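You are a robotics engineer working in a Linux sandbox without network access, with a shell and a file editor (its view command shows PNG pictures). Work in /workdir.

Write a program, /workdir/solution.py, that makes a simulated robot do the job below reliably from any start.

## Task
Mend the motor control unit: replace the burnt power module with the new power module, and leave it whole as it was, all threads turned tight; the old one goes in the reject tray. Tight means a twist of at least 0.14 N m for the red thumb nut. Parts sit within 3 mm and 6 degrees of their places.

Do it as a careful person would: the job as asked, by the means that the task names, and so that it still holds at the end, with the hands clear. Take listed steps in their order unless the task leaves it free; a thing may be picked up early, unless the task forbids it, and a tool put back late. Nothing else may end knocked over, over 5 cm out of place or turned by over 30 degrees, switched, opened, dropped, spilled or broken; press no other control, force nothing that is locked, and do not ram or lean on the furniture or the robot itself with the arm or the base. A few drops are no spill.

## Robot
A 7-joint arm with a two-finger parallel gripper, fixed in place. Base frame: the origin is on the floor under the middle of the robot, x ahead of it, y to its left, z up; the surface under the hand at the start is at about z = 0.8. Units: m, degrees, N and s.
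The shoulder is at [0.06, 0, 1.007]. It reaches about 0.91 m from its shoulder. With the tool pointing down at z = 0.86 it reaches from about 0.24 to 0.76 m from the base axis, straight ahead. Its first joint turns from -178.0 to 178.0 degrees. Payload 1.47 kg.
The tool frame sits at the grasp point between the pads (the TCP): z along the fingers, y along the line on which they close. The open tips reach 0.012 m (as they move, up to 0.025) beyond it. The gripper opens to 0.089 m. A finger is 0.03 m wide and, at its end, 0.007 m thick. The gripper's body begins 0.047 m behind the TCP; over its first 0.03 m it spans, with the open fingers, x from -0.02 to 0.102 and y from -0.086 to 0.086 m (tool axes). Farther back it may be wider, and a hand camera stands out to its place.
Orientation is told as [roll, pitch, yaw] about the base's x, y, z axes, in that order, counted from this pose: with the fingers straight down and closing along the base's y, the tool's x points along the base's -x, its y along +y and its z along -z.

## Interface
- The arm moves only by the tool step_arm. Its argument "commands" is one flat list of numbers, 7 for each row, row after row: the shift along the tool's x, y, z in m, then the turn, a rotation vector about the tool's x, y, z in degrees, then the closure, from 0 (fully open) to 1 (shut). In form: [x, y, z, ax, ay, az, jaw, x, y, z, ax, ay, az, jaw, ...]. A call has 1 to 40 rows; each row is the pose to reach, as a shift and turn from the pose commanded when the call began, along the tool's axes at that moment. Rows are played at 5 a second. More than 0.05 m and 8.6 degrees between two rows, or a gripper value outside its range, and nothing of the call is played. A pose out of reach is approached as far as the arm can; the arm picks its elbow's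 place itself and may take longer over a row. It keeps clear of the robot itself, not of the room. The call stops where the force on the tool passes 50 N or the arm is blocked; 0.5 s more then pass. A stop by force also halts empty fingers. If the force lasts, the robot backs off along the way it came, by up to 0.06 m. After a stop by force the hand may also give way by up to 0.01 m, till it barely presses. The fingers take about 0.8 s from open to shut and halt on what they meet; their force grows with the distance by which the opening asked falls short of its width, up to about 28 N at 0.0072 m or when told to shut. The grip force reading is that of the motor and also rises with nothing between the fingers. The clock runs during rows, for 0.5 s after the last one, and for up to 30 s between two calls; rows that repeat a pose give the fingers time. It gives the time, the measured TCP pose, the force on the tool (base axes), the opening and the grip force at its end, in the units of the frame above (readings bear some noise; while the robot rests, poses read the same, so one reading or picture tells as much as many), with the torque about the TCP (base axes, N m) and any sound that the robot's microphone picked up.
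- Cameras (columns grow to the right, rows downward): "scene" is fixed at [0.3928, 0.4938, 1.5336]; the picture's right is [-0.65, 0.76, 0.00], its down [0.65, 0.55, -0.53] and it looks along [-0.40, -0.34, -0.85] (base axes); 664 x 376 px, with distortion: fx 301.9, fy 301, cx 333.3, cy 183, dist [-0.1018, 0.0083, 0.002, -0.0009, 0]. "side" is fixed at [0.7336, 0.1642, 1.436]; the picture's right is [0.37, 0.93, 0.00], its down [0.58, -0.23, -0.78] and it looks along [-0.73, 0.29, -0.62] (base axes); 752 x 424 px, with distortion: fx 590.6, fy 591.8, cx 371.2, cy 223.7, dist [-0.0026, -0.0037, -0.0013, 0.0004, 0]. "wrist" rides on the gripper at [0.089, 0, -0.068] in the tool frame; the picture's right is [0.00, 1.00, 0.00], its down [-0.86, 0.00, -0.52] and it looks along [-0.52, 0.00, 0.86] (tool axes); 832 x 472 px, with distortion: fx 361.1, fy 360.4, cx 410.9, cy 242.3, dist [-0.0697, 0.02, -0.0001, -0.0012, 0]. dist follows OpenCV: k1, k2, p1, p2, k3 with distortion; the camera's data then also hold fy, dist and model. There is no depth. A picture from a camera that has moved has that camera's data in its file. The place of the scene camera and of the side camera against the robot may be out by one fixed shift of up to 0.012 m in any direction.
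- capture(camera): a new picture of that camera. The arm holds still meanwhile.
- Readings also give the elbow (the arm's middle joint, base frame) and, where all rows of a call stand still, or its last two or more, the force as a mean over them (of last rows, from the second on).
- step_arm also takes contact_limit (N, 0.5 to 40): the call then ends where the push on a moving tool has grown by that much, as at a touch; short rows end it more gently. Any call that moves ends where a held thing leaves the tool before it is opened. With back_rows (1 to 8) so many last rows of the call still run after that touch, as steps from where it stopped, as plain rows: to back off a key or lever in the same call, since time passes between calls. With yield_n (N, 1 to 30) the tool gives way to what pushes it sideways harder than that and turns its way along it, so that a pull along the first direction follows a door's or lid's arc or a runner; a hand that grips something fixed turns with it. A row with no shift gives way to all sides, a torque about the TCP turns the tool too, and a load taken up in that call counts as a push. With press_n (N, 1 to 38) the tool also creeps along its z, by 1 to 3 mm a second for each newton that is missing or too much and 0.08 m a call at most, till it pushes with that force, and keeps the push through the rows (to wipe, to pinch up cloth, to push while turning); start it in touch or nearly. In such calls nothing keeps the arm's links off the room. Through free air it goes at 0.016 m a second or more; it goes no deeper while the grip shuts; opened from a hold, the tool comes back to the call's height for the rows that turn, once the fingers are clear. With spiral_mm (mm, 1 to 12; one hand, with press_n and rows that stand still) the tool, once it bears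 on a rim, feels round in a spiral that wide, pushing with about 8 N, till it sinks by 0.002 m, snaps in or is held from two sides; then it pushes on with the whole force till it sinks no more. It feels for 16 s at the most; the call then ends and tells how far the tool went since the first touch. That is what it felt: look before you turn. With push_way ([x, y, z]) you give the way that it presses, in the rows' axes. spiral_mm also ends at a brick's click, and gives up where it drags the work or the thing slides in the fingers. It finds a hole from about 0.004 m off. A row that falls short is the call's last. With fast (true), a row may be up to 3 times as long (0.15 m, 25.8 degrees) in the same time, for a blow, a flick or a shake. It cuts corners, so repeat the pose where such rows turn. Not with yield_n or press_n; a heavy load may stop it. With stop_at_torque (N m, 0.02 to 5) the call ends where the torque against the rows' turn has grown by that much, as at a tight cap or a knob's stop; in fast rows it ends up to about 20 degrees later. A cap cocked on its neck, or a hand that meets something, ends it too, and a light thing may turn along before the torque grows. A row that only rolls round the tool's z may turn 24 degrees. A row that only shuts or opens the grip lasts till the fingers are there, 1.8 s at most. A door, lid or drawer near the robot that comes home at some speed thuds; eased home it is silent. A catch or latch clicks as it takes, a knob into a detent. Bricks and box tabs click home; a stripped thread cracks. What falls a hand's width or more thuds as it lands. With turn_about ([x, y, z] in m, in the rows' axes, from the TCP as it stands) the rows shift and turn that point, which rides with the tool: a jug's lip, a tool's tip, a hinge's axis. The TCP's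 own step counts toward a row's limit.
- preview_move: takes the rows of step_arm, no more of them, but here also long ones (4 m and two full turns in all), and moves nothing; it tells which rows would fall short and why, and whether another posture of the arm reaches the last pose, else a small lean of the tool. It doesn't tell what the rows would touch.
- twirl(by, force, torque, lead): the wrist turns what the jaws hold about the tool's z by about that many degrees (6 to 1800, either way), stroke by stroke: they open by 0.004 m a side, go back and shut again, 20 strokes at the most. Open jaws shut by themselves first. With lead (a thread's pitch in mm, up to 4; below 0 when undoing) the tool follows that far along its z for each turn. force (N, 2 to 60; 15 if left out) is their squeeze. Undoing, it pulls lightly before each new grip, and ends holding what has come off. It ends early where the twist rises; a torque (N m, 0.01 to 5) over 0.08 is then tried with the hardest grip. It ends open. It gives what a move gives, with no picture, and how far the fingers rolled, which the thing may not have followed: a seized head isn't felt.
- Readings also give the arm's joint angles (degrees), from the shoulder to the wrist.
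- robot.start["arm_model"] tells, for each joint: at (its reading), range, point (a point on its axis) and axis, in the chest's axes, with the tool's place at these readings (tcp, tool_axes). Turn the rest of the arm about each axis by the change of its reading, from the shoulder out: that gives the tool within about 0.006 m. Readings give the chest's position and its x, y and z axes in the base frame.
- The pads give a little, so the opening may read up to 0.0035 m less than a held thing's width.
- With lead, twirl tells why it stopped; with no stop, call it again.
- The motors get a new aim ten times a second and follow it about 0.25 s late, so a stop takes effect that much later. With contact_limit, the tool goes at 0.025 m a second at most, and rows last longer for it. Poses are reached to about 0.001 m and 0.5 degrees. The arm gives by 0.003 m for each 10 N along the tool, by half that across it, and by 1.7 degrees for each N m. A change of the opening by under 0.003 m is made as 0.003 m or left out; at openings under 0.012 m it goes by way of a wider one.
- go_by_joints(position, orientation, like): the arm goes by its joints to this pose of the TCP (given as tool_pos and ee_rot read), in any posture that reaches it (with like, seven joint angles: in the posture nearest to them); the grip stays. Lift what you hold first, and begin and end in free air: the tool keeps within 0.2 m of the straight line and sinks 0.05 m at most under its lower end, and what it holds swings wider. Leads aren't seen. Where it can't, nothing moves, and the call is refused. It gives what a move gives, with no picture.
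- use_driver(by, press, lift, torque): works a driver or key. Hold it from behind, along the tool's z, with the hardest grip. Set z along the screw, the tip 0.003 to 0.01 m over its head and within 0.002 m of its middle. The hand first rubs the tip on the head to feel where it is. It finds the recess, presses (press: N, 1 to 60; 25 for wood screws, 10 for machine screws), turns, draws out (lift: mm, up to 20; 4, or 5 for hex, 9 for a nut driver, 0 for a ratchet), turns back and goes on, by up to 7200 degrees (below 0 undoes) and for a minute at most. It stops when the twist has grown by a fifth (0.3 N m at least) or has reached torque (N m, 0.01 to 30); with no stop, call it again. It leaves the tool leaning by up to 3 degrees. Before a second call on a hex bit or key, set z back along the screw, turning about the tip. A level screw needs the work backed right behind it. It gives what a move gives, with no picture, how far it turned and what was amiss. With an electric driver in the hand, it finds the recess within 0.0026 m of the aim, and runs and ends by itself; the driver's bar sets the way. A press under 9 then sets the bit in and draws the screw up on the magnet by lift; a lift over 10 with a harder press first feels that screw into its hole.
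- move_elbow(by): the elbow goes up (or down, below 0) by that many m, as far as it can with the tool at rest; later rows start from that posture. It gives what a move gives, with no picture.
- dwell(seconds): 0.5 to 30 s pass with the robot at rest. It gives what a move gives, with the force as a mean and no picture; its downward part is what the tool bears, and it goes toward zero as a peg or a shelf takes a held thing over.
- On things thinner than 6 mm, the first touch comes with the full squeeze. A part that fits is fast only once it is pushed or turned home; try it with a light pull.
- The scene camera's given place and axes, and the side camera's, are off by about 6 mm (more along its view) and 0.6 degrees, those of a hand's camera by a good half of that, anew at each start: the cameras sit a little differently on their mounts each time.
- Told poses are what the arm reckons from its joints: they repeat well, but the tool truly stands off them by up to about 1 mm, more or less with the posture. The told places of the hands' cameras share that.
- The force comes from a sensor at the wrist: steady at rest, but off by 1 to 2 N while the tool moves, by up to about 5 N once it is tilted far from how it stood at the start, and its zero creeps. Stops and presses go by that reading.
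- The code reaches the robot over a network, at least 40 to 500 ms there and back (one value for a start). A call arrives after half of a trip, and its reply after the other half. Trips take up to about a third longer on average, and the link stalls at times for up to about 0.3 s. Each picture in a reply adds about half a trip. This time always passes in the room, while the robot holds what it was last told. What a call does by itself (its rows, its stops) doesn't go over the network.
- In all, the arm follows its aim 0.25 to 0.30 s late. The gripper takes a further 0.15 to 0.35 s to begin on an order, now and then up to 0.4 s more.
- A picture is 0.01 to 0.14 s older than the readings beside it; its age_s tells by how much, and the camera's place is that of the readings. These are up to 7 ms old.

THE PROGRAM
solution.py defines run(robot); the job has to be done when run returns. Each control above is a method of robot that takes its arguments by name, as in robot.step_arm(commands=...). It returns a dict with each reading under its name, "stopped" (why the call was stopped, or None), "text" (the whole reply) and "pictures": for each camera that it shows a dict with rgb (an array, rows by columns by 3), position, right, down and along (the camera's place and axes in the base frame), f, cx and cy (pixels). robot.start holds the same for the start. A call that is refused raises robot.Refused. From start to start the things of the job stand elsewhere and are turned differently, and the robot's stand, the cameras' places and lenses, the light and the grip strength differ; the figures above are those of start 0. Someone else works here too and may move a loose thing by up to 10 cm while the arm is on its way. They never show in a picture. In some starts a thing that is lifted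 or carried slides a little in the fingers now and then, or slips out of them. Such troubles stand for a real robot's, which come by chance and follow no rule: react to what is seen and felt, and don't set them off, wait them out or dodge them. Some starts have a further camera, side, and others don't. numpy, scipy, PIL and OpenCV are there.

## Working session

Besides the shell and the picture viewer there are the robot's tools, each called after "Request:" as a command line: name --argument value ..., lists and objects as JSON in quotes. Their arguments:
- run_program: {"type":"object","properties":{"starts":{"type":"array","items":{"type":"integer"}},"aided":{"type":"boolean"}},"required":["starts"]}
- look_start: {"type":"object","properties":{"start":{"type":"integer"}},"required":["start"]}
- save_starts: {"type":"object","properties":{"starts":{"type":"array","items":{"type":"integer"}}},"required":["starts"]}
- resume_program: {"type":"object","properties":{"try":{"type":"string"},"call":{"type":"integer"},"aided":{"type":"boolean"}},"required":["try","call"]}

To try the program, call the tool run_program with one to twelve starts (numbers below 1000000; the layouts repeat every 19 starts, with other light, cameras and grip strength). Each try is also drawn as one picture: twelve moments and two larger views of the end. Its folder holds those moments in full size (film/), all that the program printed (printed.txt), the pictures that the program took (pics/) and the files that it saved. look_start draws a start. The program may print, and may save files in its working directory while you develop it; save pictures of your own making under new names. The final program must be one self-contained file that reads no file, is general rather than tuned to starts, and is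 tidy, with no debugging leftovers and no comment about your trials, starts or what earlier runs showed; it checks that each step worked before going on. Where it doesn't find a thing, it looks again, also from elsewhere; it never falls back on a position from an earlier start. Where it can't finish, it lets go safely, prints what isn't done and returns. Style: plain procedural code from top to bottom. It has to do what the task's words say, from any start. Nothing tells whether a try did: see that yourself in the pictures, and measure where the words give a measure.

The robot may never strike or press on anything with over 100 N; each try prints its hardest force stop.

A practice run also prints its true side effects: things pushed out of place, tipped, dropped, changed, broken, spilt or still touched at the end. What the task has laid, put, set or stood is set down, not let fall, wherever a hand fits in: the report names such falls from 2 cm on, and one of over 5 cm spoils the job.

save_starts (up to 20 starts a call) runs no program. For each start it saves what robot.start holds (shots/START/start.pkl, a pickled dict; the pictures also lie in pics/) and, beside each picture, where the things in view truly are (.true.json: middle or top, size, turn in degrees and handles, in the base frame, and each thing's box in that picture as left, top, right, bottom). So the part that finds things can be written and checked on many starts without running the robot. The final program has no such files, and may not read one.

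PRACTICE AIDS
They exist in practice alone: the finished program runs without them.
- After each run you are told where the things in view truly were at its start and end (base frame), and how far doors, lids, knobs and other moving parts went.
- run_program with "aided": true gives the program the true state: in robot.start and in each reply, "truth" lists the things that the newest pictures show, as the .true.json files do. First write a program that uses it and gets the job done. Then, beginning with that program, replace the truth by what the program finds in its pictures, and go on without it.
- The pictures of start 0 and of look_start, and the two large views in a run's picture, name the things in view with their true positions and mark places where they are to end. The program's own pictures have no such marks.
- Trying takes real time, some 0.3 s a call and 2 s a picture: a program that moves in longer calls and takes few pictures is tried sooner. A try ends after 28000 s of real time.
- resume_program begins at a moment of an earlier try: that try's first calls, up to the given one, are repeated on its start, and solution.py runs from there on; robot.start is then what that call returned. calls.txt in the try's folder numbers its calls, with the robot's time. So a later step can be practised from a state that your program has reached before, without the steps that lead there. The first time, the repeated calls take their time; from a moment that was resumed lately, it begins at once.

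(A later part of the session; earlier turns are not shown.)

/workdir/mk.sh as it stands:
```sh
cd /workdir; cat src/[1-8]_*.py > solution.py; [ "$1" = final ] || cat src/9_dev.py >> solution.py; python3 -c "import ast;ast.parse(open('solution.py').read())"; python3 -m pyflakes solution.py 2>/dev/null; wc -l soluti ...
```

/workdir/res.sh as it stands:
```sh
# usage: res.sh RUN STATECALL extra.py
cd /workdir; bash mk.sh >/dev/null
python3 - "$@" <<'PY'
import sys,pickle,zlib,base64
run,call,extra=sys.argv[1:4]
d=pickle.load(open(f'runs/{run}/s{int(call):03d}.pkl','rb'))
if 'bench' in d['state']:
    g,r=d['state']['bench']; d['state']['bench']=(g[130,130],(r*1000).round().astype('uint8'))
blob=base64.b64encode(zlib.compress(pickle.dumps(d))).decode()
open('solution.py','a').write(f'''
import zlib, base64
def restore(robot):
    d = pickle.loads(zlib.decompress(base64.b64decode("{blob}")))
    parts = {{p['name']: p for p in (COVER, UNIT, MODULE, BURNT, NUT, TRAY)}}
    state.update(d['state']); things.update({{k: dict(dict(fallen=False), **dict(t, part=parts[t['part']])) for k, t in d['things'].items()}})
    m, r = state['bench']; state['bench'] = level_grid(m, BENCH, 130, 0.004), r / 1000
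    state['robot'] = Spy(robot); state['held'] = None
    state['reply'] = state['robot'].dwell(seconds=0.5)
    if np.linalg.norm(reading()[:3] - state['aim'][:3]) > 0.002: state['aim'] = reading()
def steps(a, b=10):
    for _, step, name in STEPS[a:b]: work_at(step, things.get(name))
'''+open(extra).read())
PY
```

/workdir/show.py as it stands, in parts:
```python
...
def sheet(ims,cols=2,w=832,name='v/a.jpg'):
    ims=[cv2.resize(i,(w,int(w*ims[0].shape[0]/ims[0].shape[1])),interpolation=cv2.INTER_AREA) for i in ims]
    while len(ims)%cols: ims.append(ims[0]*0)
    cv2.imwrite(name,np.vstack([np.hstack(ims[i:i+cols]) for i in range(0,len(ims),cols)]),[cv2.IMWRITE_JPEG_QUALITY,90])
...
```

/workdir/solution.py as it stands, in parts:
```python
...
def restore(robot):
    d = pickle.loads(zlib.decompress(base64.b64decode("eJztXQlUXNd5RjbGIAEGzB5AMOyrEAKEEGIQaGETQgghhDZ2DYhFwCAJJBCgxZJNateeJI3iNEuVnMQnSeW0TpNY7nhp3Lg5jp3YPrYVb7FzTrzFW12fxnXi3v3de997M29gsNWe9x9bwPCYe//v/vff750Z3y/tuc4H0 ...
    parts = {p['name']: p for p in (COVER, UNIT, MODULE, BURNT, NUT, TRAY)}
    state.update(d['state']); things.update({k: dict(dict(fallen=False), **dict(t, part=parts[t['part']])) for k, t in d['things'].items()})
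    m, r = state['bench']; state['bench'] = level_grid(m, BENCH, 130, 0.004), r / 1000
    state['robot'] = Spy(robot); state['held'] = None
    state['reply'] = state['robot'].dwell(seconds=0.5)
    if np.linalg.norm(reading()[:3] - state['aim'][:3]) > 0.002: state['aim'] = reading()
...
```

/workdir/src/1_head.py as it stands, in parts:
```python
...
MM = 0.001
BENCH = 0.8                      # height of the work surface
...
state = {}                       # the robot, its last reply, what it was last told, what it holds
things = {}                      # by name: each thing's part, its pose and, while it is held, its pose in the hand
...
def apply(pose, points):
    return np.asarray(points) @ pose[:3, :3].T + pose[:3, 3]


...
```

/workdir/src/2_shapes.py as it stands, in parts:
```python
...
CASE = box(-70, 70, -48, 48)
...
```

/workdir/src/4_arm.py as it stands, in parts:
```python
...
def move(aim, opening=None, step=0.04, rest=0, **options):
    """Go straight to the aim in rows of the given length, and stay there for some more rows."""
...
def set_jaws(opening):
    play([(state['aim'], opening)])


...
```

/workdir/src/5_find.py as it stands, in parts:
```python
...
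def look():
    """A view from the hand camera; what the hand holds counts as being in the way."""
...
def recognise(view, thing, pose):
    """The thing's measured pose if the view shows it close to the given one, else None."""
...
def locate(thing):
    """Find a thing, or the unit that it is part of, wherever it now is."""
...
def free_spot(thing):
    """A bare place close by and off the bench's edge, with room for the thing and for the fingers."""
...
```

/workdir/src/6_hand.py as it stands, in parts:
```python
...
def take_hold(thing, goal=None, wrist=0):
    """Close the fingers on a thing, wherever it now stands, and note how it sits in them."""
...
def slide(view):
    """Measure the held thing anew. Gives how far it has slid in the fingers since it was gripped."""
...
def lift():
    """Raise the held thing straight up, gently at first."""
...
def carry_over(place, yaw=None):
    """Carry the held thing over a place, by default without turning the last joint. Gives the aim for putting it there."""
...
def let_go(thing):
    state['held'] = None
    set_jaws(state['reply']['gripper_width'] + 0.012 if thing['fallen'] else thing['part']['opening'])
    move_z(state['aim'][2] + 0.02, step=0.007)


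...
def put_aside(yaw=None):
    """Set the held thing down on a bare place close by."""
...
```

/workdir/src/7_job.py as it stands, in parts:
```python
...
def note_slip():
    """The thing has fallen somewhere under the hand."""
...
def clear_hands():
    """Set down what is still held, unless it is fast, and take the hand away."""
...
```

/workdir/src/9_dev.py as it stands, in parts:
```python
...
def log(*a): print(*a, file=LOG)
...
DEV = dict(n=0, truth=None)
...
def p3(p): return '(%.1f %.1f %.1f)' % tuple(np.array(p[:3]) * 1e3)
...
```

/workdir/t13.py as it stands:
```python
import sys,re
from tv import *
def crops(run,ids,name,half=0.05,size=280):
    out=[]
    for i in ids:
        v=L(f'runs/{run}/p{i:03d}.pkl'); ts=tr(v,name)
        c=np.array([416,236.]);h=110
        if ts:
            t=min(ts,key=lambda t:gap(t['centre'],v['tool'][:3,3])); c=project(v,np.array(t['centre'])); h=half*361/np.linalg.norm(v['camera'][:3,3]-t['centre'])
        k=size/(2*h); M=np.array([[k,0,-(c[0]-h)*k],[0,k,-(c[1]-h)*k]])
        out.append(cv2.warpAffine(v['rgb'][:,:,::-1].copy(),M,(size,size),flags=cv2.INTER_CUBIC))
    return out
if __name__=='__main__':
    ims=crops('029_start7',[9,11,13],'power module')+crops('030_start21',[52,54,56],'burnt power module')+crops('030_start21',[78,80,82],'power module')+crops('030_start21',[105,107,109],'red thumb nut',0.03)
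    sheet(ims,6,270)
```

```bash
cd /workdir && r=$(ls -d runs/*_start7 | tail -1); echo $r; grep -v -E "PIC|travel<views_round" $r/log.txt | cut -c1-200 | head -90
```

```text
runs/033_start7
[1] restore<run 359.2 (462.7 300.9 904.5) r 0.0 0.0 -50.5 F -0.8 0.1 0.4 Tz 0.0 w 0.0 j7 -89.2
== STEP plug_in_new_module at call 1
[2] travel<view_from_above 360.9 (310.0 333.1 911.1) r 0.2 0.1 -34.0 F -0.7 0.1 0.4 Tz 0.0 w 0.0888 j7 -96.6
  * recognise unit sc0.86 [0.97] (310.1 333.2 800.0) y39.0 t0.0 ERR(0.1 0.2 -0.5) y-1 tt0
  * best_places [(0.0, '(466.3 297.3 815.0)')]
  * match_any_way EXAM new module at (466.3 297.3 815.0) sc0.14 (459.5 295.2 795.0) y136.2 t100.0 ERR(10.9 -90.2 -22.2) y129 tt118
  * best_places [(0.68, '(444.3 376.0 817.4)'), (0.41, '(334.2 385.4 827.0)'), (0.39, '(296.4 287.9 841.4)'), (0.33, '(362.5 347.6 812.6)')]
  * best_places [(0.47, '(307.0 333.2 822.2)')]
  * best_places [(0.68, '(444.3 376.0 817.4)'), (0.47, '(307.0 333.2 822.2)'), (0.41, '(334.2 385.4 827.0)'), (0.39, '(296.4 287.9 841.4)'), (0.33, '(362.5 347.6 812.6)')]
  * match_any_way EXAM new module at (444.3 376.0 817.4) sc0.77 (451.3 377.9 821.3) y6.4 t115.4 ERR(-0.7 0.7 1.0) y-1 tt118
[22] travel<stand_up 476.9 (440.4 376.8 924.9) r 0.0 -6.1 6.3 F -0.8 0.0 0.4 Tz 0.01 w 0.0535 j7 -133.3
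[23] stand_up<take_hold 479.5 (440.7 376.3 876.3) r 0.0 -6.1 6.3 F -0.6 0.0 0.3 Tz 0.01 w 0.0535 j7 -130.9
[24] stand_up<take_hold 481.9 (444.8 377.2 837.3) r 0.0 -6.1 6.3 F -0.8 0.1 0.5 Tz 0.01 w 0.0535 j7 -128.8
[25] set_jaws<stand_up 483.9 (445.0 377.2 837.2) r 0.0 -6.1 6.3 F -0.7 0.0 0.5 Tz 0.01 w 0.042 j7 -128.8
[26] lift<stand_up 485.5 (444.6 376.9 848.4) r 0.0 -6.1 6.3 F -0.9 0.0 0.0 Tz 0.01 w 0.042 j7 -129.4
[27] lift<stand_up 487.4 (444.5 377.2 916.4) r 0.0 -6.1 6.3 F -0.8 -0.1 0.1 Tz 0.01 w 0.042 j7 -132.8
[28] lay_down<stand_up 488.6 (444.6 377.0 916.2) r 0.1 0.0 -15.4 F -0.9 0.0 -0.1 Tz 0.01 w 0.042 j7 -115.3
  * free_spot new module (482.8 377.2 800.0)
[29] travel<lay_down 490.5 (482.8 377.5 915.8) r -0.1 0.1 -48.2 F -0.9 0.1 0.2 Tz 0.01 w 0.042 j7 -86.5
[30] lay_down<stand_up 493.0 (483.1 376.9 916.7) r 0.2 56.2 -48.0 F -1.0 -0.1 0.5 Tz -0.09 w 0.042 j7 -122.1
[31] touch_down<lay_down 496.7 (482.7 377.0 838.0) r 0.1 56.1 -48.1 F -1.0 -0.1 0.4 Tz -0.09 w 0.042 j7 -127.3
[32] touch_down<lay_down 499.2 (482.4 376.9 826.1) r 0.1 56.1 -48.1 F -0.8 0.0 1.0 Tz -0.07 w 0.042 j7 -128.1 stopped in row 9: TOUCH
  * touch_down -0.3
[33] set_jaws<let_go 500.4 (482.4 376.9 826.1) r 0.1 56.1 -48.1 F -0.9 -0.1 0.6 Tz -0.08 w 0.054 j7 -128.1
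[34] let_go<release 501.7 (483.0 377.4 845.9) r 0.2 56.1 -48.0 F -1.0 -0.1 0.5 Tz -0.1 w 0.054 j7 -126.7
  * stand_up EVENT stand_up True
  * best_places [(0.0, '(475.0 385.2 815.0)')]
[35] rise<travel 502.9 (483.2 376.8 905.7) r 0.1 56.0 -48.1 F -0.8 -0.2 0.6 Tz -0.07 w 0.054 j7 -122.5
  * match_any_way EXAM new module at (475.0 385.2 815.0) sc0.81 (478.9 377.9 802.0) y130.3 t1.4 ERR(-0.9 0.1 2.2) y-1 tt0
[42] travel<view_from_above 540.7 (479.2 378.2 904.6) r 0.1 0.2 112.1 F -0.7 -0.3 0.5 Tz 0.0 w 0.0888 j7 106.9
  * recognise new module sc0.91 [0.87] (479.7 378.2 800.0) y130.5 t0.0 ERR(-0.3 0.2 0.2) y-1 tt0
[44] travel<take_hold 544.8 (475.5 374.5 904.7) r 0.2 -0.1 -139.6 F -0.7 -0.2 0.2 Tz 0.01 w 0.0355 j7 3.1
[45] travel<take_hold 545.8 (475.7 374.4 871.2) r 0.2 -0.1 -139.5 F -0.9 -0.1 0.5 Tz 0.0 w 0.0355 j7 3.2
  * recognise new module sc0.88 [0.97] (479.1 377.8 800.0) y130.4 t0.0 ERR(-0.9 -0.2 0.2) y-1 tt0
[47] settle<take_hold 547.3 (475.1 374.4 856.6) r 0.2 0.0 -139.5 F -0.9 -0.1 0.4 Tz 0.0 w 0.0355 j7 3.3
[48] take_hold<plug_in_new_module 548.9 (474.8 374.2 836.1) r 0.2 -0.1 -139.5 F -0.7 -0.1 0.3 Tz 0.01 w 0.0355 j7 3.5
[49] set_jaws<take_hold 550.2 (474.8 374.2 836.3) r 0.2 -0.1 -139.5 F -0.8 -0.1 0.6 Tz 0.01 w 0.0221 g 28.3 j7 3.5
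  * note_hold new module (6.6 0.4 36.2) [1.0] (480.1 378.1 800.1) y130.0 t0.2 ERR(0.1 0.1 0.4) y-0 tt0
[51] lift<plug_in_new_module 552.1 (474.9 373.9 848.2) r 0.2 -0.1 -139.5 F -0.9 0.1 -0.1 Tz 0.0 w 0.0221 j7 3.4
[52] lift<plug_in_new_module 553.9 (474.7 373.7 915.1) r 0.2 -0.1 -139.5 F -0.7 0.0 0.0 Tz 0.0 w 0.0221 j7 3.0
[53] travel<plug_in_new_module 557.2 (300.2 332.9 914.7) r -0.1 0.0 129.8 F -0.9 0.0 0.1 Tz 0.0 w 0.0221 j7 103.4
  * slide 0.1 (6.6 0.3 36.1) [0.92, 0.92, 0.38] (303.6 328.0 878.6) y39.2 t0.1 ERR(-1.4 0.9 -0.2) y-1 tt0
  * recognise unit sc0.72 [0.92] (309.9 333.0 800.0) y39.0 t0.0 ERR(-0.1 -0.0 -0.5) y-1 tt0
[55] settle<plug_in_new_module 559.2 (299.2 332.5 864.7) r 0.0 0.0 129.6 F -0.8 0.0 0.0 Tz 0.01 w 0.0221 j7 104.2
[56] settle<plug_in_new_module 560.2 (300.3 333.6 864.6) r 0.0 0.0 129.6 F -0.8 -0.2 0.1 Tz 0.01 w 0.0221 j7 104.2
[57] settle<plug_in_new_module 561.3 (300.3 333.6 864.7) r 0.0 0.0 129.6 F -0.8 -0.2 0.2 Tz 0.01 w 0.0221 j7 104.2
[58] settle<plug_in_new_module 562.3 (299.2 333.4 864.8) r 0.0 0.0 129.6 F -0.7 0.1 0.0 Tz 0.01 w 0.0221 j7 104.3
[59] touch_down<plug_in_new_module 564.6 (299.6 333.1 853.6) r 0.0 0.0 129.6 F -0.6 0.0 0.6 Tz 0.01 w 0.0221 j7 104.5 stopped in row 8: TOUCH
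  * touch_down -0.0
[60] press<plug_in_new_module 567.6 (299.7 333.7 853.0) r -0.5 0.5 129.5 F -0.9 0.0 24.8 Tz 0.01 w 0.0221 j7 105.5
[61] press<plug_in_new_module 570.7 (299.6 333.5 851.7) r -0.7 0.6 129.5 F -0.8 -0.2 36.3 Tz -0.01 w 0.0221 j7 105.8 heard: snap
[62] press<ease_off 573.3 (298.7 331.8 851.6) r -0.6 0.4 129.7 F -0.7 0.4 3.3 Tz -0.01 w 0.0221 j7 105.1
[63] set_jaws<let_go 574.6 (298.3 332.5 850.4) r -0.7 0.1 129.7 F -0.8 0.0 0.4 Tz 0.01 w 0.036 j7 104.9
[64] let_go<release 575.8 (299.4 332.0 871.1) r -0.8 0.1 129.7 F -0.8 0.0 0.3 Tz 0.0 w 0.036 j7 104.3
[65] set_jaws<clear_hands 577.1 (299.4 331.8 871.1) r -0.8 0.1 129.7 F -0.7 0.0 0.3 Tz 0.0 w 0.0499 j7 104.3
[66] rise<clear_hands 578.3 (299.3 331.5 914.1) r -0.8 0.1 129.6 F -0.8 0.1 0.3 Tz 0.0 w 0.0499 j7 103.6
[67] travel<clear_hands 579.8 (299.0 331.3 1019.3) r 0.0 -0.3 129.6 F -0.9 0.0 0.1 Tz 0.0 w 0.0499 j7 102.3
```

```bash
cd /workdir && cat > x/stress_body.py <<'E'
def run(robot):
    restore(robot)
    rng = np.random.default_rng(SEED)
    lost = set()
    last = None
    for name, ref, off in PLAN:
        if name in lost: continue
        thing = things[name]
        try:
            if last is not None and last is not thing and state['held']:
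                put_aside()
            if not state['held']:
                take_hold(thing); lift()
            last = thing
            place = apply(things[ref]['pose'], np.r_[off, 0] * MM) if ref else free_spot(thing)
            carry_over(np.r_[place[:2], BENCH])
            move(state['aim'] + [0, 0, 0.004, 0, *rng.uniform(-LEAN, LEAN, 2)], rest=1)
            state['held'] = None; set_jaws(thing['part']['opening']); state['held'] = thing
            note_slip(); thing['fallen'] = True
            log('== CASE', name, ref, p3(place), 'next call', DEV['n'] + 1)
            locate(things['unit'])
            for _ in range(4):
                try:
                    take_hold(thing); lift(); break
                except Stuck:
                    log('== EVENT stuck'); let_go(thing); thing['fallen'] = True
                except Slipped:
                    note_slip(); thing['fallen'] = True
            log('== DONE', name, bool(state['held']), state['held'] and slide(look()))
        except Unfinished as e:
            log('== LOST', name, e); lost.add(name)
            if state['held']: break
    clear_hands()
E
cat > x/s1.py <<'E'
SEED, LEAN = 11, 12
PLAN = [('new module', 'unit', [-10, 5]), ('new module', None, None), ('new module', 'unit', [20, 45]), ('new module', 'unit', [-20, -15]), ('new module', None, None),
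        ('burnt module', 'unit', [-8, 0]), ('burnt module', 'unit', [0, 40]), ('burnt module', 'tray', [0, 0]), ('burnt module', None, None), ('burnt module', 'unit', [15, 10])]
E
cat x/stress_body.py >> x/s1.py; bash res.sh 026_start30 183 x/s1.py
cat > sl.sh <<'E'
r=$(ls -d runs/$1* | tail -1); echo $r; grep -E "== (CASE|DONE|LOST|EVENT)|EXAM|EVENT stand_up|touch_down [+N-]|set_jaws<stand_up|stand_up<.*TOUCH|recognise.*None|force passed|heard" $r/log.txt | sed -e 's/  \* match_any_way //; s/ at ([-0-9. ]*)//; s/ r [-0-9. ]* F.* w / w /' | cut -c1-150
E
```

```text
(no output)
```

Request:
resume_program --try "026_start30" --call 183 --aided true

```text
start 30: the program ran to its end; ended at 4752 s after 987 calls; force stops 0; side effects: none; picture: runs/034_start30/film.png
truly, at the start (base frame, m): motor control unit middle [0.25, 0.547, 0.83], turned 17.0 degrees; control unit cover middle [0.25, 0.547, 0.847], turned 17.0 degrees; power module middle [0.298, 0.411, 0.812], turned 174.0 degrees; red thumb nut middle [0.198, 0.531, 0.858], turned 17.0 degrees; red thumb nut middle [0.303, 0.563, 0.858], turned 17.0 degrees; reject tray top [0.368, 0.705, 0.802], turned -6.0 degrees; tested parts tray middle [0.21, 0.705, 0.808], turned 0.0 degrees
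truly, at the end (base frame, m): motor control unit middle [0.251, 0.546, 0.83], turned 16.0 degrees; control unit cover middle [0.05, 0.548, 0.821], turned 36.0 degrees; power module middle [0.464, 0.47, 0.815], turned 134.0 degrees; red thumb nut middle [0.152, 0.431, 0.806], turned 19.0 degrees; red thumb nut middle [0.4, 0.519, 0.806], turned 12.0 degrees; burnt power module middle [0.281, 0.555, 0.828], turned 101.0 degrees; reject tray top [0.368, 0.705, 0.802], turned -6.0 degrees; tested parts tray middle [0.21, 0.705, 0.808], turned 0.0 degrees; reject tray middle [0.368, 0.705, 0.808], turned -6.0 degrees; flux pen middle [0.271, 0.775, 0.806], turned -90.0 degrees; parts scale tare button middle [0.077, 0.713, 0.819], slid to -0.0 (shut 0.0, open 0.002); soldering tile middle [0.27, 0.86, 0.803], turned 0.0 degrees; load switch board middle [0.27, 0.864, 0.808], turned 0.0 degrees; soldering iron middle [0.44, 0.873, 0.838], turned 0.0 degrees; parts scale middle [0.035, 0.775, 0.809], turned 0.0 degrees; iron cord middle [0.522, 0.8, 0.808]
truly, parts that move: parts scale tare button slides from 0 (shut) to 2 (open) mm: -0 at the start, -0 to -0 on the way, -0 at the end; solder reel turns from 0 (shut) to 360 (open) degrees: -0 at the start, -0 to -0 on the way, -0 at the end
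```

```bash
cd /workdir; bash sl.sh 034
```

```text
runs/034_start30
== CASE new module unit (239.6 548.8 800.0) next call 16
EXAM new module sc0.45 (243.0 546.0 818.8) y15.6 t146.3 ERR(-16.6 28.3 -27.4) y-132 tt145
EXAM new module sc0.72 (258.5 517.3 846.6) y146.6 t147.5 ERR(-0.6 -0.0 0.3) y-1 tt145
[38] stand_up<take_hold 452.5 (269.8 515.7 866.1) w 0.0541 j7 100.7 stopped in row 9: TOUCH
  * stand_up EVENT stand_up False
EXAM new module sc0.69 (259.0 517.7 845.8) y-33.8 t145.4 ERR(0.3 0.2 -0.3) y179 tt145
[49] stand_up<take_hold 502.6 (265.6 519.8 864.0) w 0.0541 j7 107.5 stopped in row 9: TOUCH
  * stand_up EVENT stand_up False
EXAM new module sc0.70 (258.4 518.1 846.7) y145.9 t146.3 ERR(-0.3 0.7 0.5) y-1 tt145
[60] stand_up<take_hold 552.4 (260.9 522.6 861.3) w 0.0536 j7 111.9 stopped in row 8: TOUCH
[61] set_jaws<stand_up 554.4 (260.9 521.7 861.3) w 0.0421 j7 111.6
  * touch_down -0.3
  * stand_up EVENT stand_up True
EXAM new module sc0.74 (454.2 477.2 818.6) y-42.3 t113.7 ERR(-1.1 0.8 -1.3) y1 tt118
[81] set_jaws<stand_up 626.4 (452.3 478.5 833.7) w 0.0421 j7 -82.0
  * touch_down -1.3
  * stand_up EVENT stand_up True
EXAM new module sc0.79 (470.2 463.2 800.4) y138.5 t0.0 ERR(0.2 -0.8 0.6) y-1 tt0
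== DONE new module True 3.0818977050492212e-06
== CASE new module None (458.5 474.7 800.0) next call 116
EXAM new module sc0.13 (474.4 454.4 801.7) y42.7 t102.3 ERR(135.5 -5.1 -12.9) y19 tt180
EXAM new module sc0.87 (333.9 469.9 824.0) y22.5 t177.5 ERR(0.4 -0.3 -0.2) y-2 tt180
[139] set_jaws<stand_up 816.0 (333.3 472.3 834.5) w 0.038 j7 -38.4
  * touch_down +0.1
  * stand_up EVENT stand_up True
EXAM new module sc0.77 (457.9 472.9 822.2) y45.6 t111.1 ERR(-1.2 -0.0 -0.2) y-0 tt112
[159] set_jaws<stand_up 883.8 (450.5 479.9 838.6) w 0.038 j7 -64.7
  * touch_down -1.4
  * stand_up EVENT stand_up True
EXAM new module sc0.78 (458.8 474.1 800.4) y42.0 t1.3 ERR(-0.3 0.8 0.6) y0 tt0
== DONE new module True 2.073121636892169e-05
== CASE new module unit (257.0 594.8 800.0) next call 191
EXAM new module sc0.28 (246.4 579.3 820.6) y-179.9 t72.4 ERR(-57.7 6.5 -12.7) y90 tt163
EXAM new module sc0.67 (297.5 582.7 849.9) y88.7 t160.9 ERR(0.4 -0.5 1.3) y-1 tt163
EXAM new module sc0.35 (228.5 737.6 795.0) y-164.3 t74.4 ERR(-72.8 165.4 -38.7) y106 tt163
EXAM new module sc0.58 (369.3 707.1 817.5) y-78.2 t170.8 ERR(66.4 122.8 -31.6) y-168 tt163
EXAM new module sc0.31 (176.4 722.2 812.8) y-93.6 t156.2 ERR(-127.1 142.4 -35.4) y176 tt163
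EXAM new module sc0.39 (105.0 556.0 828.5) y39.7 t164.7 ERR(-192.8 -27.5 -20.3) y-50 tt163
[238] set_jaws<stand_up 1235.9 (303.5 578.9 861.0) w 0.0432 j7 56.1
[239] set_jaws<stand_up 1237.5 (303.6 578.8 861.0) w 0.0549 j7 56.1
  * stand_up EVENT stand_up False
EXAM new module sc0.66 (296.8 583.4 848.6) y89.2 t161.6 ERR(-0.3 -0.1 0.0) y0 tt163
[251] set_jaws<stand_up 1291.9 (298.8 579.8 860.0) w 0.0432 j7 64.0
[252] set_jaws<stand_up 1293.5 (298.7 579.7 860.0) w 0.0549 j7 64.0
  * stand_up EVENT stand_up False
EXAM new module sc0.67 (297.3 583.0 849.0) y88.4 t161.8 ERR(0.1 -1.5 0.4) y-1 tt163
[264] set_jaws<stand_up 1348.0 (295.1 579.9 859.9) w 0.0432 j7 75.8
[265] set_jaws<stand_up 1349.7 (295.1 579.9 859.8) w 0.0549 j7 75.8
  * stand_up EVENT stand_up False
EXAM new module sc0.65 (297.6 583.3 847.9) y89.5 t166.6 ERR(-0.8 -0.7 -1.0) y0 tt163
EXAM new module sc0.68 (297.8 583.3 848.3) y89.2 t161.7 ERR(0.5 -0.6 -0.3) y0 tt163
EXAM new module sc0.32 (229.3 739.5 797.0) y144.3 t60.7 ERR(-70.6 165.1 -34.0) y55 tt163
EXAM new module sc0.31 (165.4 719.0 795.4) y-88.0 t92.6 ERR(-147.8 133.5 -42.1) y-177 tt163
EXAM new module sc0.55 (364.8 705.8 822.3) y101.6 t172.6 ERR(62.3 120.6 -26.8) y13 tt163
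[306] stand_up<take_hold 1588.0 (294.1 588.3 863.0) w 0.0541 j7 -2.1 stopped in row 9: TOUCH
[307] set_jaws<stand_up 1589.8 (293.2 588.8 864.3) w 0.0421 j7 -2.2
== EVENT stuck
EXAM new module sc0.67 (297.6 582.6 848.6) y89.5 t159.0 ERR(-0.1 -0.4 0.1) y1 tt162
[322] set_jaws<stand_up 1645.5 (303.5 578.5 859.1) w 0.0437 j7 56.4
[323] set_jaws<stand_up 1647.2 (303.5 578.4 859.1) w 0.0559 j7 56.4
  * stand_up EVENT stand_up False
EXAM new module sc0.67 (298.1 582.9 848.9) y89.4 t161.3 ERR(-0.1 -0.1 0.3) y0 tt162
[335] set_jaws<stand_up 1701.6 (300.1 578.8 860.1) w 0.0432 j7 64.6
[336] set_jaws<stand_up 1703.3 (300.1 578.7 860.1) w 0.0549 j7 64.6
  * stand_up EVENT stand_up False
EXAM new module sc0.67 (297.6 582.8 849.3) y88.3 t162.9 ERR(-0.8 -1.0 0.6) y-1 tt162
[348] set_jaws<stand_up 1757.9 (295.2 579.8 860.3) w 0.0432 j7 77.7
[349] set_jaws<stand_up 1759.5 (295.2 579.7 860.3) w 0.0549 j7 77.7
  * stand_up EVENT stand_up False
EXAM new module sc0.66 (297.7 583.0 847.9) y89.7 t158.9 ERR(0.0 0.1 -0.6) y1 tt162
[360] stand_up<take_hold 1806.4 (292.2 588.3 863.6) w 0.0536 j7 1.2 stopped in row 8: TOUCH
  * stand_up EVENT stand_up False
EXAM new module sc0.68 (297.1 582.6 848.2) y89.2 t161.6 ERR(-1.1 -0.8 -0.4) y-1 tt163
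[371] stand_up<take_hold 1855.4 (293.1 587.2 863.4) w 0.0536 j7 -0.9 stopped in row 8: TOUCH
[372] set_jaws<stand_up 1857.2 (292.2 588.0 864.5) w 0.0421 j7 -0.8
  * touch_down -0.5
  * stand_up EVENT stand_up True
EXAM new module sc0.75 (451.8 480.4 818.7) y137.3 t114.5 ERR(-0.5 0.9 -1.3) y-2 tt118
[392] set_jaws<stand_up 1921.6 (445.9 485.5 834.6) w 0.0421 j7 88.3
  * touch_down -2.2
  * stand_up EVENT stand_up True
EXAM new module sc0.75 (471.6 461.9 818.6) y137.3 t113.6 ERR(-1.4 0.8 -1.3) y1 tt118
[413] set_jaws<stand_up 1987.7 (465.5 466.6 834.4) w 0.0421 j7 87.9
  * touch_down -2.3
  * stand_up EVENT stand_up True
EXAM new module sc0.74 (471.1 461.7 818.6) y137.7 t113.6 ERR(-0.8 0.6 -1.3) y2 tt118
[434] set_jaws<stand_up 2053.5 (464.7 466.6 834.3) w 0.0421 j7 88.5
  * touch_down -2.1
  * stand_up EVENT stand_up True
EXAM new module sc0.75 (472.0 461.8 818.8) y132.5 t114.6 ERR(-0.3 0.3 -1.4) y-5 tt118
[455] set_jaws<stand_up 2119.7 (465.6 467.1 834.6) w 0.0424 j7 87.5
  * touch_down -1.6
  * stand_up EVENT stand_up True
EXAM new module sc0.74 (471.8 462.5 818.6) y135.9 t113.4 ERR(-1.1 0.5 -1.3) y1 tt118
[475] set_jaws<stand_up 2184.8 (464.8 468.0 834.8) w 0.0421 j7 89.0
  * touch_down -2.4
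  * stand_up EVENT stand_up True
EXAM new module sc0.74 (472.4 462.2 818.6) y132.4 t113.7 ERR(-0.6 1.1 -1.3) y-3 tt118
[496] set_jaws<stand_up 2250.8 (465.9 468.6 834.5) w 0.0421 j7 89.3
  * touch_down -2.0
  * stand_up EVENT stand_up True
EXAM new module sc0.74 (470.9 461.6 818.9) y132.0 t115.7 ERR(-0.9 0.4 -1.4) y-2 tt118
[517] set_jaws<stand_up 2316.6 (463.9 468.2 834.0) w 0.0421 j7 90.0
  * touch_down -1.7
  * stand_up EVENT stand_up True
== LOST new module the new module cannot be gripped
== CASE burnt module unit (242.8 544.0 800.0) next call 542
EXAM burnt module sc0.36 (240.2 556.0 811.7) y28.7 t77.1 ERR(-36.8 -7.3 -13.6) y-84 tt180
EXAM burnt module sc0.69 (281.2 552.1 840.0) y-67.6 t179.5 ERR(0.2 -0.0 -0.2) y179 tt180
EXAM burnt module sc0.42 (187.0 556.9 811.3) y20.1 t40.0 ERR(-86.1 5.1 -7.3) y-93 tt180
EXAM burnt module sc0.37 (294.8 593.1 806.3) y6.8 t28.7 ERR(10.8 36.0 -10.9) y-106 tt180
EXAM burnt module sc0.36 (315.8 533.8 807.1) y-153.5 t37.6 ERR(27.4 -18.6 -11.2) y93 tt180
EXAM burnt module sc0.29 (207.1 499.0 809.4) y-161.5 t26.7 ERR(-74.0 -47.5 -7.7) y86 tt180
[589] set_jaws<stand_up 2621.6 (282.2 557.0 852.3) w 0.0473 j7 -27.5
[590] set_jaws<stand_up 2623.2 (282.3 557.0 852.3) w 0.0588 j7 -27.6
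  * stand_up EVENT stand_up False
EXAM burnt module sc0.65 (282.1 552.2 840.8) y-68.3 t178.3 ERR(0.2 -0.2 0.6) y180 tt180
[602] set_jaws<stand_up 2678.2 (282.3 556.6 852.4) w 0.0473 j7 -26.2
[603] set_jaws<stand_up 2679.8 (282.4 556.7 852.5) w 0.0588 j7 -26.3
  * stand_up EVENT stand_up False
EXAM burnt module sc0.65 (281.9 552.2 840.0) y-69.2 t178.8 ERR(-0.1 -0.1 -0.3) y179 tt180
EXAM burnt module sc0.67 (282.1 552.2 840.8) y-68.1 t178.7 ERR(0.2 -0.1 0.6) y180 tt180
EXAM burnt module sc0.42 (187.4 555.7 813.7) y19.1 t39.9 ERR(-86.9 5.0 -4.9) y-93 tt180
EXAM burnt module sc0.53 (470.7 461.7 819.0) y131.2 t116.5 ERR(181.0 -82.4 -14.4) y19 tt180
EXAM burnt module sc0.38 (294.7 591.1 806.8) y10.7 t25.1 ERR(9.9 34.7 -10.1) y-101 tt180
EXAM burnt module sc0.36 (316.2 533.7 807.2) y-151.3 t38.5 ERR(26.6 -18.8 -11.3) y97 tt180
EXAM burnt module sc0.19 (382.2 700.5 840.0) y173.7 t177.3 ERR(99.7 148.4 -0.2) y62 tt180
[656] stand_up<take_hold 2985.1 (287.6 554.5 858.6) w 0.0499 j7 45.7 stopped in row 8: TOUCH
  * stand_up EVENT stand_up False
EXAM burnt module sc0.64 (282.2 552.1 840.0) y-69.8 t178.7 ERR(0.0 0.0 -0.3) y178 tt180
EXAM burnt module sc0.67 (282.2 551.8 840.0) y-68.1 t178.8 ERR(0.1 0.1 -0.2) y180 tt180
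EXAM burnt module sc0.42 (188.5 556.6 812.2) y108.8 t41.0 ERR(-86.0 7.5 -6.5) y-3 tt180
EXAM burnt module sc0.54 (470.6 461.8 820.9) y132.2 t118.2 ERR(181.0 -82.5 -12.9) y20 tt180
EXAM burnt module sc0.36 (295.8 591.3 809.2) y10.3 t25.1 ERR(11.0 34.9 -7.7) y-102 tt180
EXAM burnt module sc0.35 (316.3 533.6 805.7) y-151.4 t39.5 ERR(26.5 -18.7 -12.9) y97 tt180
EXAM burnt module sc0.20 (400.3 715.3 810.4) y172.7 t178.7 ERR(118.5 163.2 -29.8) y61 tt180
[710] set_jaws<stand_up 3292.7 (284.6 551.1 850.9) w 0.0473 j7 -30.5
[711] set_jaws<stand_up 3294.0 (283.3 550.9 850.9) w 0.0588 j7 -30.4
  * stand_up EVENT stand_up False
EXAM burnt module sc0.65 (282.6 551.4 839.2) y-67.8 t177.3 ERR(0.1 -0.3 -1.0) y-180 tt180
EXAM burnt module sc0.67 (281.9 551.9 840.8) y111.7 t178.5 ERR(0.2 0.0 0.6) y-0 tt180
EXAM burnt module sc0.41 (188.3 556.2 811.5) y107.9 t41.9 ERR(-86.1 7.0 -7.4) y-4 tt180
EXAM burnt module sc0.53 (470.8 461.3 819.0) y131.2 t116.5 ERR(181.2 -82.8 -14.4) y19 tt180
EXAM burnt module sc0.36 (288.5 596.5 806.7) y13.7 t41.9 ERR(8.6 36.6 -12.2) y-98 tt180
EXAM burnt module sc0.35 (316.5 533.5 805.7) y-150.4 t39.9 ERR(26.6 -19.2 -12.9) y98 tt180
EXAM burnt module sc0.20 (400.7 715.5 812.0) y-5.4 t177.3 ERR(118.6 162.9 -28.2) y-117 tt180
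[765] set_jaws<stand_up 3600.3 (284.2 551.6 852.0) w 0.0476 j7 -29.7
[766] set_jaws<stand_up 3601.6 (283.3 550.7 851.0) w 0.0601 j7 -29.1
  * stand_up EVENT stand_up False
EXAM burnt module sc0.65 (282.1 551.8 840.0) y-68.9 t178.9 ERR(-0.1 -0.2 -0.3) y179 tt180
EXAM burnt module sc0.67 (282.3 552.1 840.0) y-67.6 t178.9 ERR(0.1 -0.0 -0.2) y-180 tt180
EXAM burnt module sc0.43 (189.6 556.4 811.2) y108.0 t39.4 ERR(-85.2 7.1 -7.3) y-4 tt180
EXAM burnt module sc0.54 (470.4 461.6 821.0) y131.4 t119.0 ERR(180.9 -82.7 -13.0) y19 tt180
EXAM burnt module sc0.38 (295.6 589.8 807.1) y-74.1 t28.8 ERR(7.9 36.4 -10.2) y174 tt180
EXAM burnt module sc0.35 (315.9 533.5 805.5) y-151.2 t37.6 ERR(26.5 -19.0 -12.8) y97 tt180
EXAM burnt module sc0.20 (400.5 715.8 812.0) y173.6 t176.8 ERR(118.4 163.1 -28.2) y62 tt180
[820] set_jaws<stand_up 3912.1 (284.2 553.3 851.1) w 0.0476 j7 130.5
[821] set_jaws<stand_up 3913.3 (282.8 552.8 850.0) w 0.0601 j7 130.6
  * stand_up EVENT stand_up False
EXAM burnt module sc0.64 (282.7 552.1 839.2) y-68.3 t177.4 ERR(0.1 0.1 -1.0) y180 tt180
EXAM burnt module sc0.66 (281.9 551.9 840.8) y111.7 t178.5 ERR(0.2 0.0 0.6) y-0 tt180
EXAM burnt module sc0.42 (188.5 556.4 811.5) y107.9 t41.9 ERR(-85.8 7.3 -7.4) y-4 tt180
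EXAM burnt module sc0.54 (470.8 461.8 820.0) y131.9 t118.0 ERR(181.3 -82.4 -13.7) y20 tt180
EXAM burnt module sc0.35 (290.7 595.3 806.2) y12.4 t37.3 ERR(9.5 35.9 -12.0) y-100 tt180
EXAM burnt module sc0.35 (316.5 533.8 805.7) y-150.4 t39.9 ERR(26.7 -18.9 -12.9) y98 tt180
EXAM burnt module sc0.20 (400.3 715.4 810.4) y173.7 t177.5 ERR(118.8 163.2 -29.8) y62 tt180
[874] stand_up<take_hold 4213.2 (282.7 551.7 856.0) w 0.0497 j7 46.7 stopped in row 9: TOUCH
[875] set_jaws<stand_up 4215.2 (282.6 551.4 858.0) w 0.0265 j7 46.7
[876] set_jaws<stand_up 4217.0 (282.7 551.4 857.9) w 0.0499 j7 46.6
  * stand_up EVENT stand_up False
EXAM burnt module sc0.63 (282.3 551.7 840.0) y-68.2 t177.2 ERR(-0.2 0.0 -0.2) y180 tt180
EXAM burnt module sc0.67 (282.0 550.9 840.8) y111.2 t179.2 ERR(0.2 -1.1 0.6) y-1 tt180
EXAM burnt module sc0.42 (189.6 556.4 811.2) y108.0 t39.4 ERR(-85.2 7.1 -7.3) y-4 tt180
EXAM burnt module sc0.54 (470.4 461.6 821.0) y131.4 t119.0 ERR(180.9 -82.7 -13.0) y19 tt180
EXAM burnt module sc0.38 (295.3 590.5 808.2) y12.7 t21.4 ERR(11.0 34.7 -8.4) y-99 tt180
EXAM burnt module sc0.35 (316.0 533.5 805.6) y-151.3 t38.5 ERR(26.4 -19.1 -12.9) y97 tt180
EXAM burnt module sc0.20 (400.3 715.8 812.0) y173.7 t176.0 ERR(118.8 163.1 -28.2) y62 tt180
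[929] stand_up<take_hold 4521.9 (283.6 551.3 855.2) w 0.0499 j7 -113.0 stopped in row 9: TOUCH
[930] set_jaws<stand_up 4523.9 (282.6 551.4 856.8) w 0.0312 j7 -113.2
[931] set_jaws<stand_up 4525.2 (283.1 550.8 855.2) w 0.0499 j7 -113.2
  * stand_up EVENT stand_up False
EXAM burnt module sc0.66 (280.1 552.3 840.0) y106.6 t177.0 ERR(-0.2 -0.1 -0.2) y-0 tt180
[943] set_jaws<stand_up 4578.6 (285.4 548.2 850.9) w 0.0473 j7 -33.5
[944] set_jaws<stand_up 4580.3 (285.3 548.1 850.9) w 0.0588 j7 -33.5
  * stand_up EVENT stand_up False
EXAM burnt module sc0.67 (281.0 553.0 839.2) y-73.8 t177.9 ERR(-0.0 0.4 -1.1) y-180 tt180
[955] stand_up<take_hold 4627.2 (276.5 550.7 855.5) w 0.0499 j7 59.8 stopped in row 9: TOUCH
[956] set_jaws<stand_up 4628.4 (276.8 550.5 856.7) w 0.032 j7 59.7
[957] set_jaws<stand_up 4629.6 (277.1 550.4 855.4) w 0.0504 j7 59.7
  * stand_up EVENT stand_up False
EXAM burnt module sc0.68 (281.0 554.6 840.0) y101.3 t178.7 ERR(1.0 -0.1 -0.3) y0 tt180
[969] set_jaws<stand_up 4686.8 (282.3 559.8 850.9) w 0.0473 j7 147.8
[970] set_jaws<stand_up 4688.0 (280.9 559.8 849.9) w 0.0588 j7 147.9
  * stand_up EVENT stand_up False
EXAM burnt module sc0.66 (281.1 555.5 839.2) y-78.5 t178.5 ERR(-0.2 0.6 -1.1) y-179 tt180
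[982] set_jaws<stand_up 4744.6 (282.4 560.6 849.7) w 0.0476 j7 145.3
[983] set_jaws<stand_up 4745.9 (281.2 560.0 849.9) w 0.0601 j7 145.4
  * stand_up EVENT stand_up False
== LOST burnt module the burnt module cannot be gripped
```

```bash
cd /workdir; grep -E "^\[(7[7-9]|8[0-9]|9[01]|38[89]|39[0-9]|40[0-2])\]" runs/034_start30/log.txt | grep -v PIC | cut -c1-170; python3 - <<'E'
from t13 import *
B='burnt power module';M='power module'
import re
lg=open('runs/034_start30/log.txt').read()
pics=[int(x) for x in re.findall(r'\[(\d+)\] PIC',lg)]
def before(n): return [p for p in pics if p<n][-3:]
ims=crops('034_start30',before(251),M,0.06)+crops('034_start30',before(602),B,0.06)
sheet(ims,3,420)
E
```

```text
[78] travel<stand_up 619.3 (455.1 475.3 925.4) r 0.0 5.9 -42.3 F 0.2 0.2 0.2 Tz 0.0 w 0.0541 j7 -83.2
[79] stand_up<take_hold 622.0 (455.7 475.5 873.6) r -0.1 5.9 -42.4 F 0.0 0.2 0.1 Tz 0.0 w 0.0541 j7 -82.9
[80] stand_up<take_hold 624.4 (452.4 478.5 833.6) r -0.1 5.9 -42.4 F 0.6 0.4 0.4 Tz 0.01 w 0.0541 j7 -82.0
[81] set_jaws<stand_up 626.4 (452.3 478.5 833.7) r -0.1 5.9 -42.4 F 0.4 0.2 0.7 Tz 0.01 w 0.0421 j7 -82.0
[82] lift<stand_up 628.0 (452.2 478.7 846.2) r 0.0 5.9 -42.4 F -0.3 0.0 0.0 Tz -0.01 w 0.0421 j7 -82.1
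[83] lift<stand_up 629.9 (452.2 478.2 915.2) r -0.1 5.9 -42.4 F -0.3 0.2 -0.3 Tz -0.01 w 0.0421 j7 -82.5
[84] lay_down<stand_up 630.9 (452.5 478.5 916.7) r 0.2 -0.1 -42.3 F -0.3 0.1 -0.8 Tz -0.01 w 0.0421 j7 -78.8
[85] travel<lay_down 631.9 (466.7 465.6 916.4) r 0.2 0.0 -41.2 F -0.3 0.3 -0.2 Tz 0.0 w 0.0421 j7 -81.7
[86] lay_down<stand_up 634.3 (466.7 465.6 916.1) r 0.2 56.1 -40.9 F -0.1 0.5 0.3 Tz 0.04 w 0.0421 j7 -110.1
[87] touch_down<lay_down 638.1 (466.2 466.3 838.4) r 0.1 56.0 -40.9 F -0.4 0.3 0.0 Tz 0.01 w 0.0421 j7 -115.6
[88] touch_down<lay_down 640.7 (466.5 466.4 825.1) r 0.1 56.0 -41.0 F -0.4 0.7 1.0 Tz 0.05 w 0.0421 j7 -116.3 stopped in row 10: TOUCH
[89] set_jaws<let_go 642.1 (466.4 466.4 825.1) r 0.1 56.0 -41.0 F 0.0 0.9 0.3 Tz 0.09 w 0.0541 j7 -116.3
[90] let_go<release 643.3 (466.5 466.3 845.3) r 0.1 56.0 -41.0 F -0.6 0.7 0.5 Tz 0.03 w 0.0541 j7 -115.0
[91] rise<travel 644.3 (466.3 466.5 904.4) r 0.0 56.0 -41.1 F -0.2 0.4 -0.2 Tz 0.03 w 0.0541 j7 -111.2
[389] travel<stand_up 1914.7 (448.9 482.6 925.2) r 0.2 -6.1 138.1 F -0.5 -0.3 0.8 Tz -0.03 w 0.0536 j7 89.0
[390] stand_up<take_hold 1917.4 (449.1 482.6 874.1) r 0.3 -6.1 138.0 F 0.0 -0.2 0.4 Tz -0.01 w 0.0536 j7 88.4
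[391] stand_up<take_hold 1919.6 (445.9 485.6 834.7) r 0.2 -6.1 138.0 F -0.3 -0.5 0.1 Tz -0.02 w 0.0536 j7 88.3
[392] set_jaws<stand_up 1921.6 (445.9 485.5 834.6) r 0.2 -6.1 138.0 F -0.1 -0.5 0.3 Tz -0.02 w 0.0421 j7 88.3
[393] lift<stand_up 1923.2 (445.9 485.2 846.7) r 0.2 -6.1 138.0 F -0.5 -0.4 -0.3 Tz -0.03 w 0.0421 j7 88.5
[394] lift<stand_up 1925.1 (445.9 485.5 915.9) r 0.2 -6.1 138.0 F -0.6 0.1 -0.2 Tz -0.03 w 0.0421 j7 89.4
[395] lay_down<stand_up 1926.0 (445.9 485.0 916.2) r -0.2 0.1 137.9 F -0.4 -0.7 -0.2 Tz -0.01 w 0.0421 j7 93.6
[396] travel<lay_down 1927.0 (467.1 465.7 916.0) r -0.2 0.1 135.3 F -0.2 -0.4 -0.3 Tz -0.02 w 0.0421 j7 93.2
[397] lay_down<stand_up 1928.3 (467.1 466.4 916.5) r -0.2 -10.0 135.4 F -0.2 -0.3 0.0 Tz -0.02 w 0.0421 j7 86.3
[398] touch_down<lay_down 1931.5 (466.5 465.9 849.2) r -0.2 -9.9 135.4 F -0.4 -0.4 -0.1 Tz -0.02 w 0.0421 j7 84.8
[399] touch_down<lay_down 1934.2 (466.8 466.1 835.2) r -0.2 -9.9 135.4 F -0.4 -0.1 0.8 Tz -0.03 w 0.0421 j7 84.5 stopped in row 10: TOUCH
[400] touch_down<lay_down 1935.4 (466.8 466.1 835.2) r -0.2 -9.9 135.4 F -0.3 0.1 0.8 Tz -0.02 w 0.0421 j7 84.5 stopped in row 3: TOUCH
[401] set_jaws<let_go 1936.8 (466.8 466.0 835.1) r -0.2 -9.9 135.4 F -0.4 -0.1 0.5 Tz -0.02 w 0.0541 j7 84.5
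[402] let_go<release 1938.0 (466.5 465.9 855.5) r -0.3 -9.9 135.4 F -0.6 -0.2 0.1 Tz -0.03 w 0.0541 j7 85.0
```

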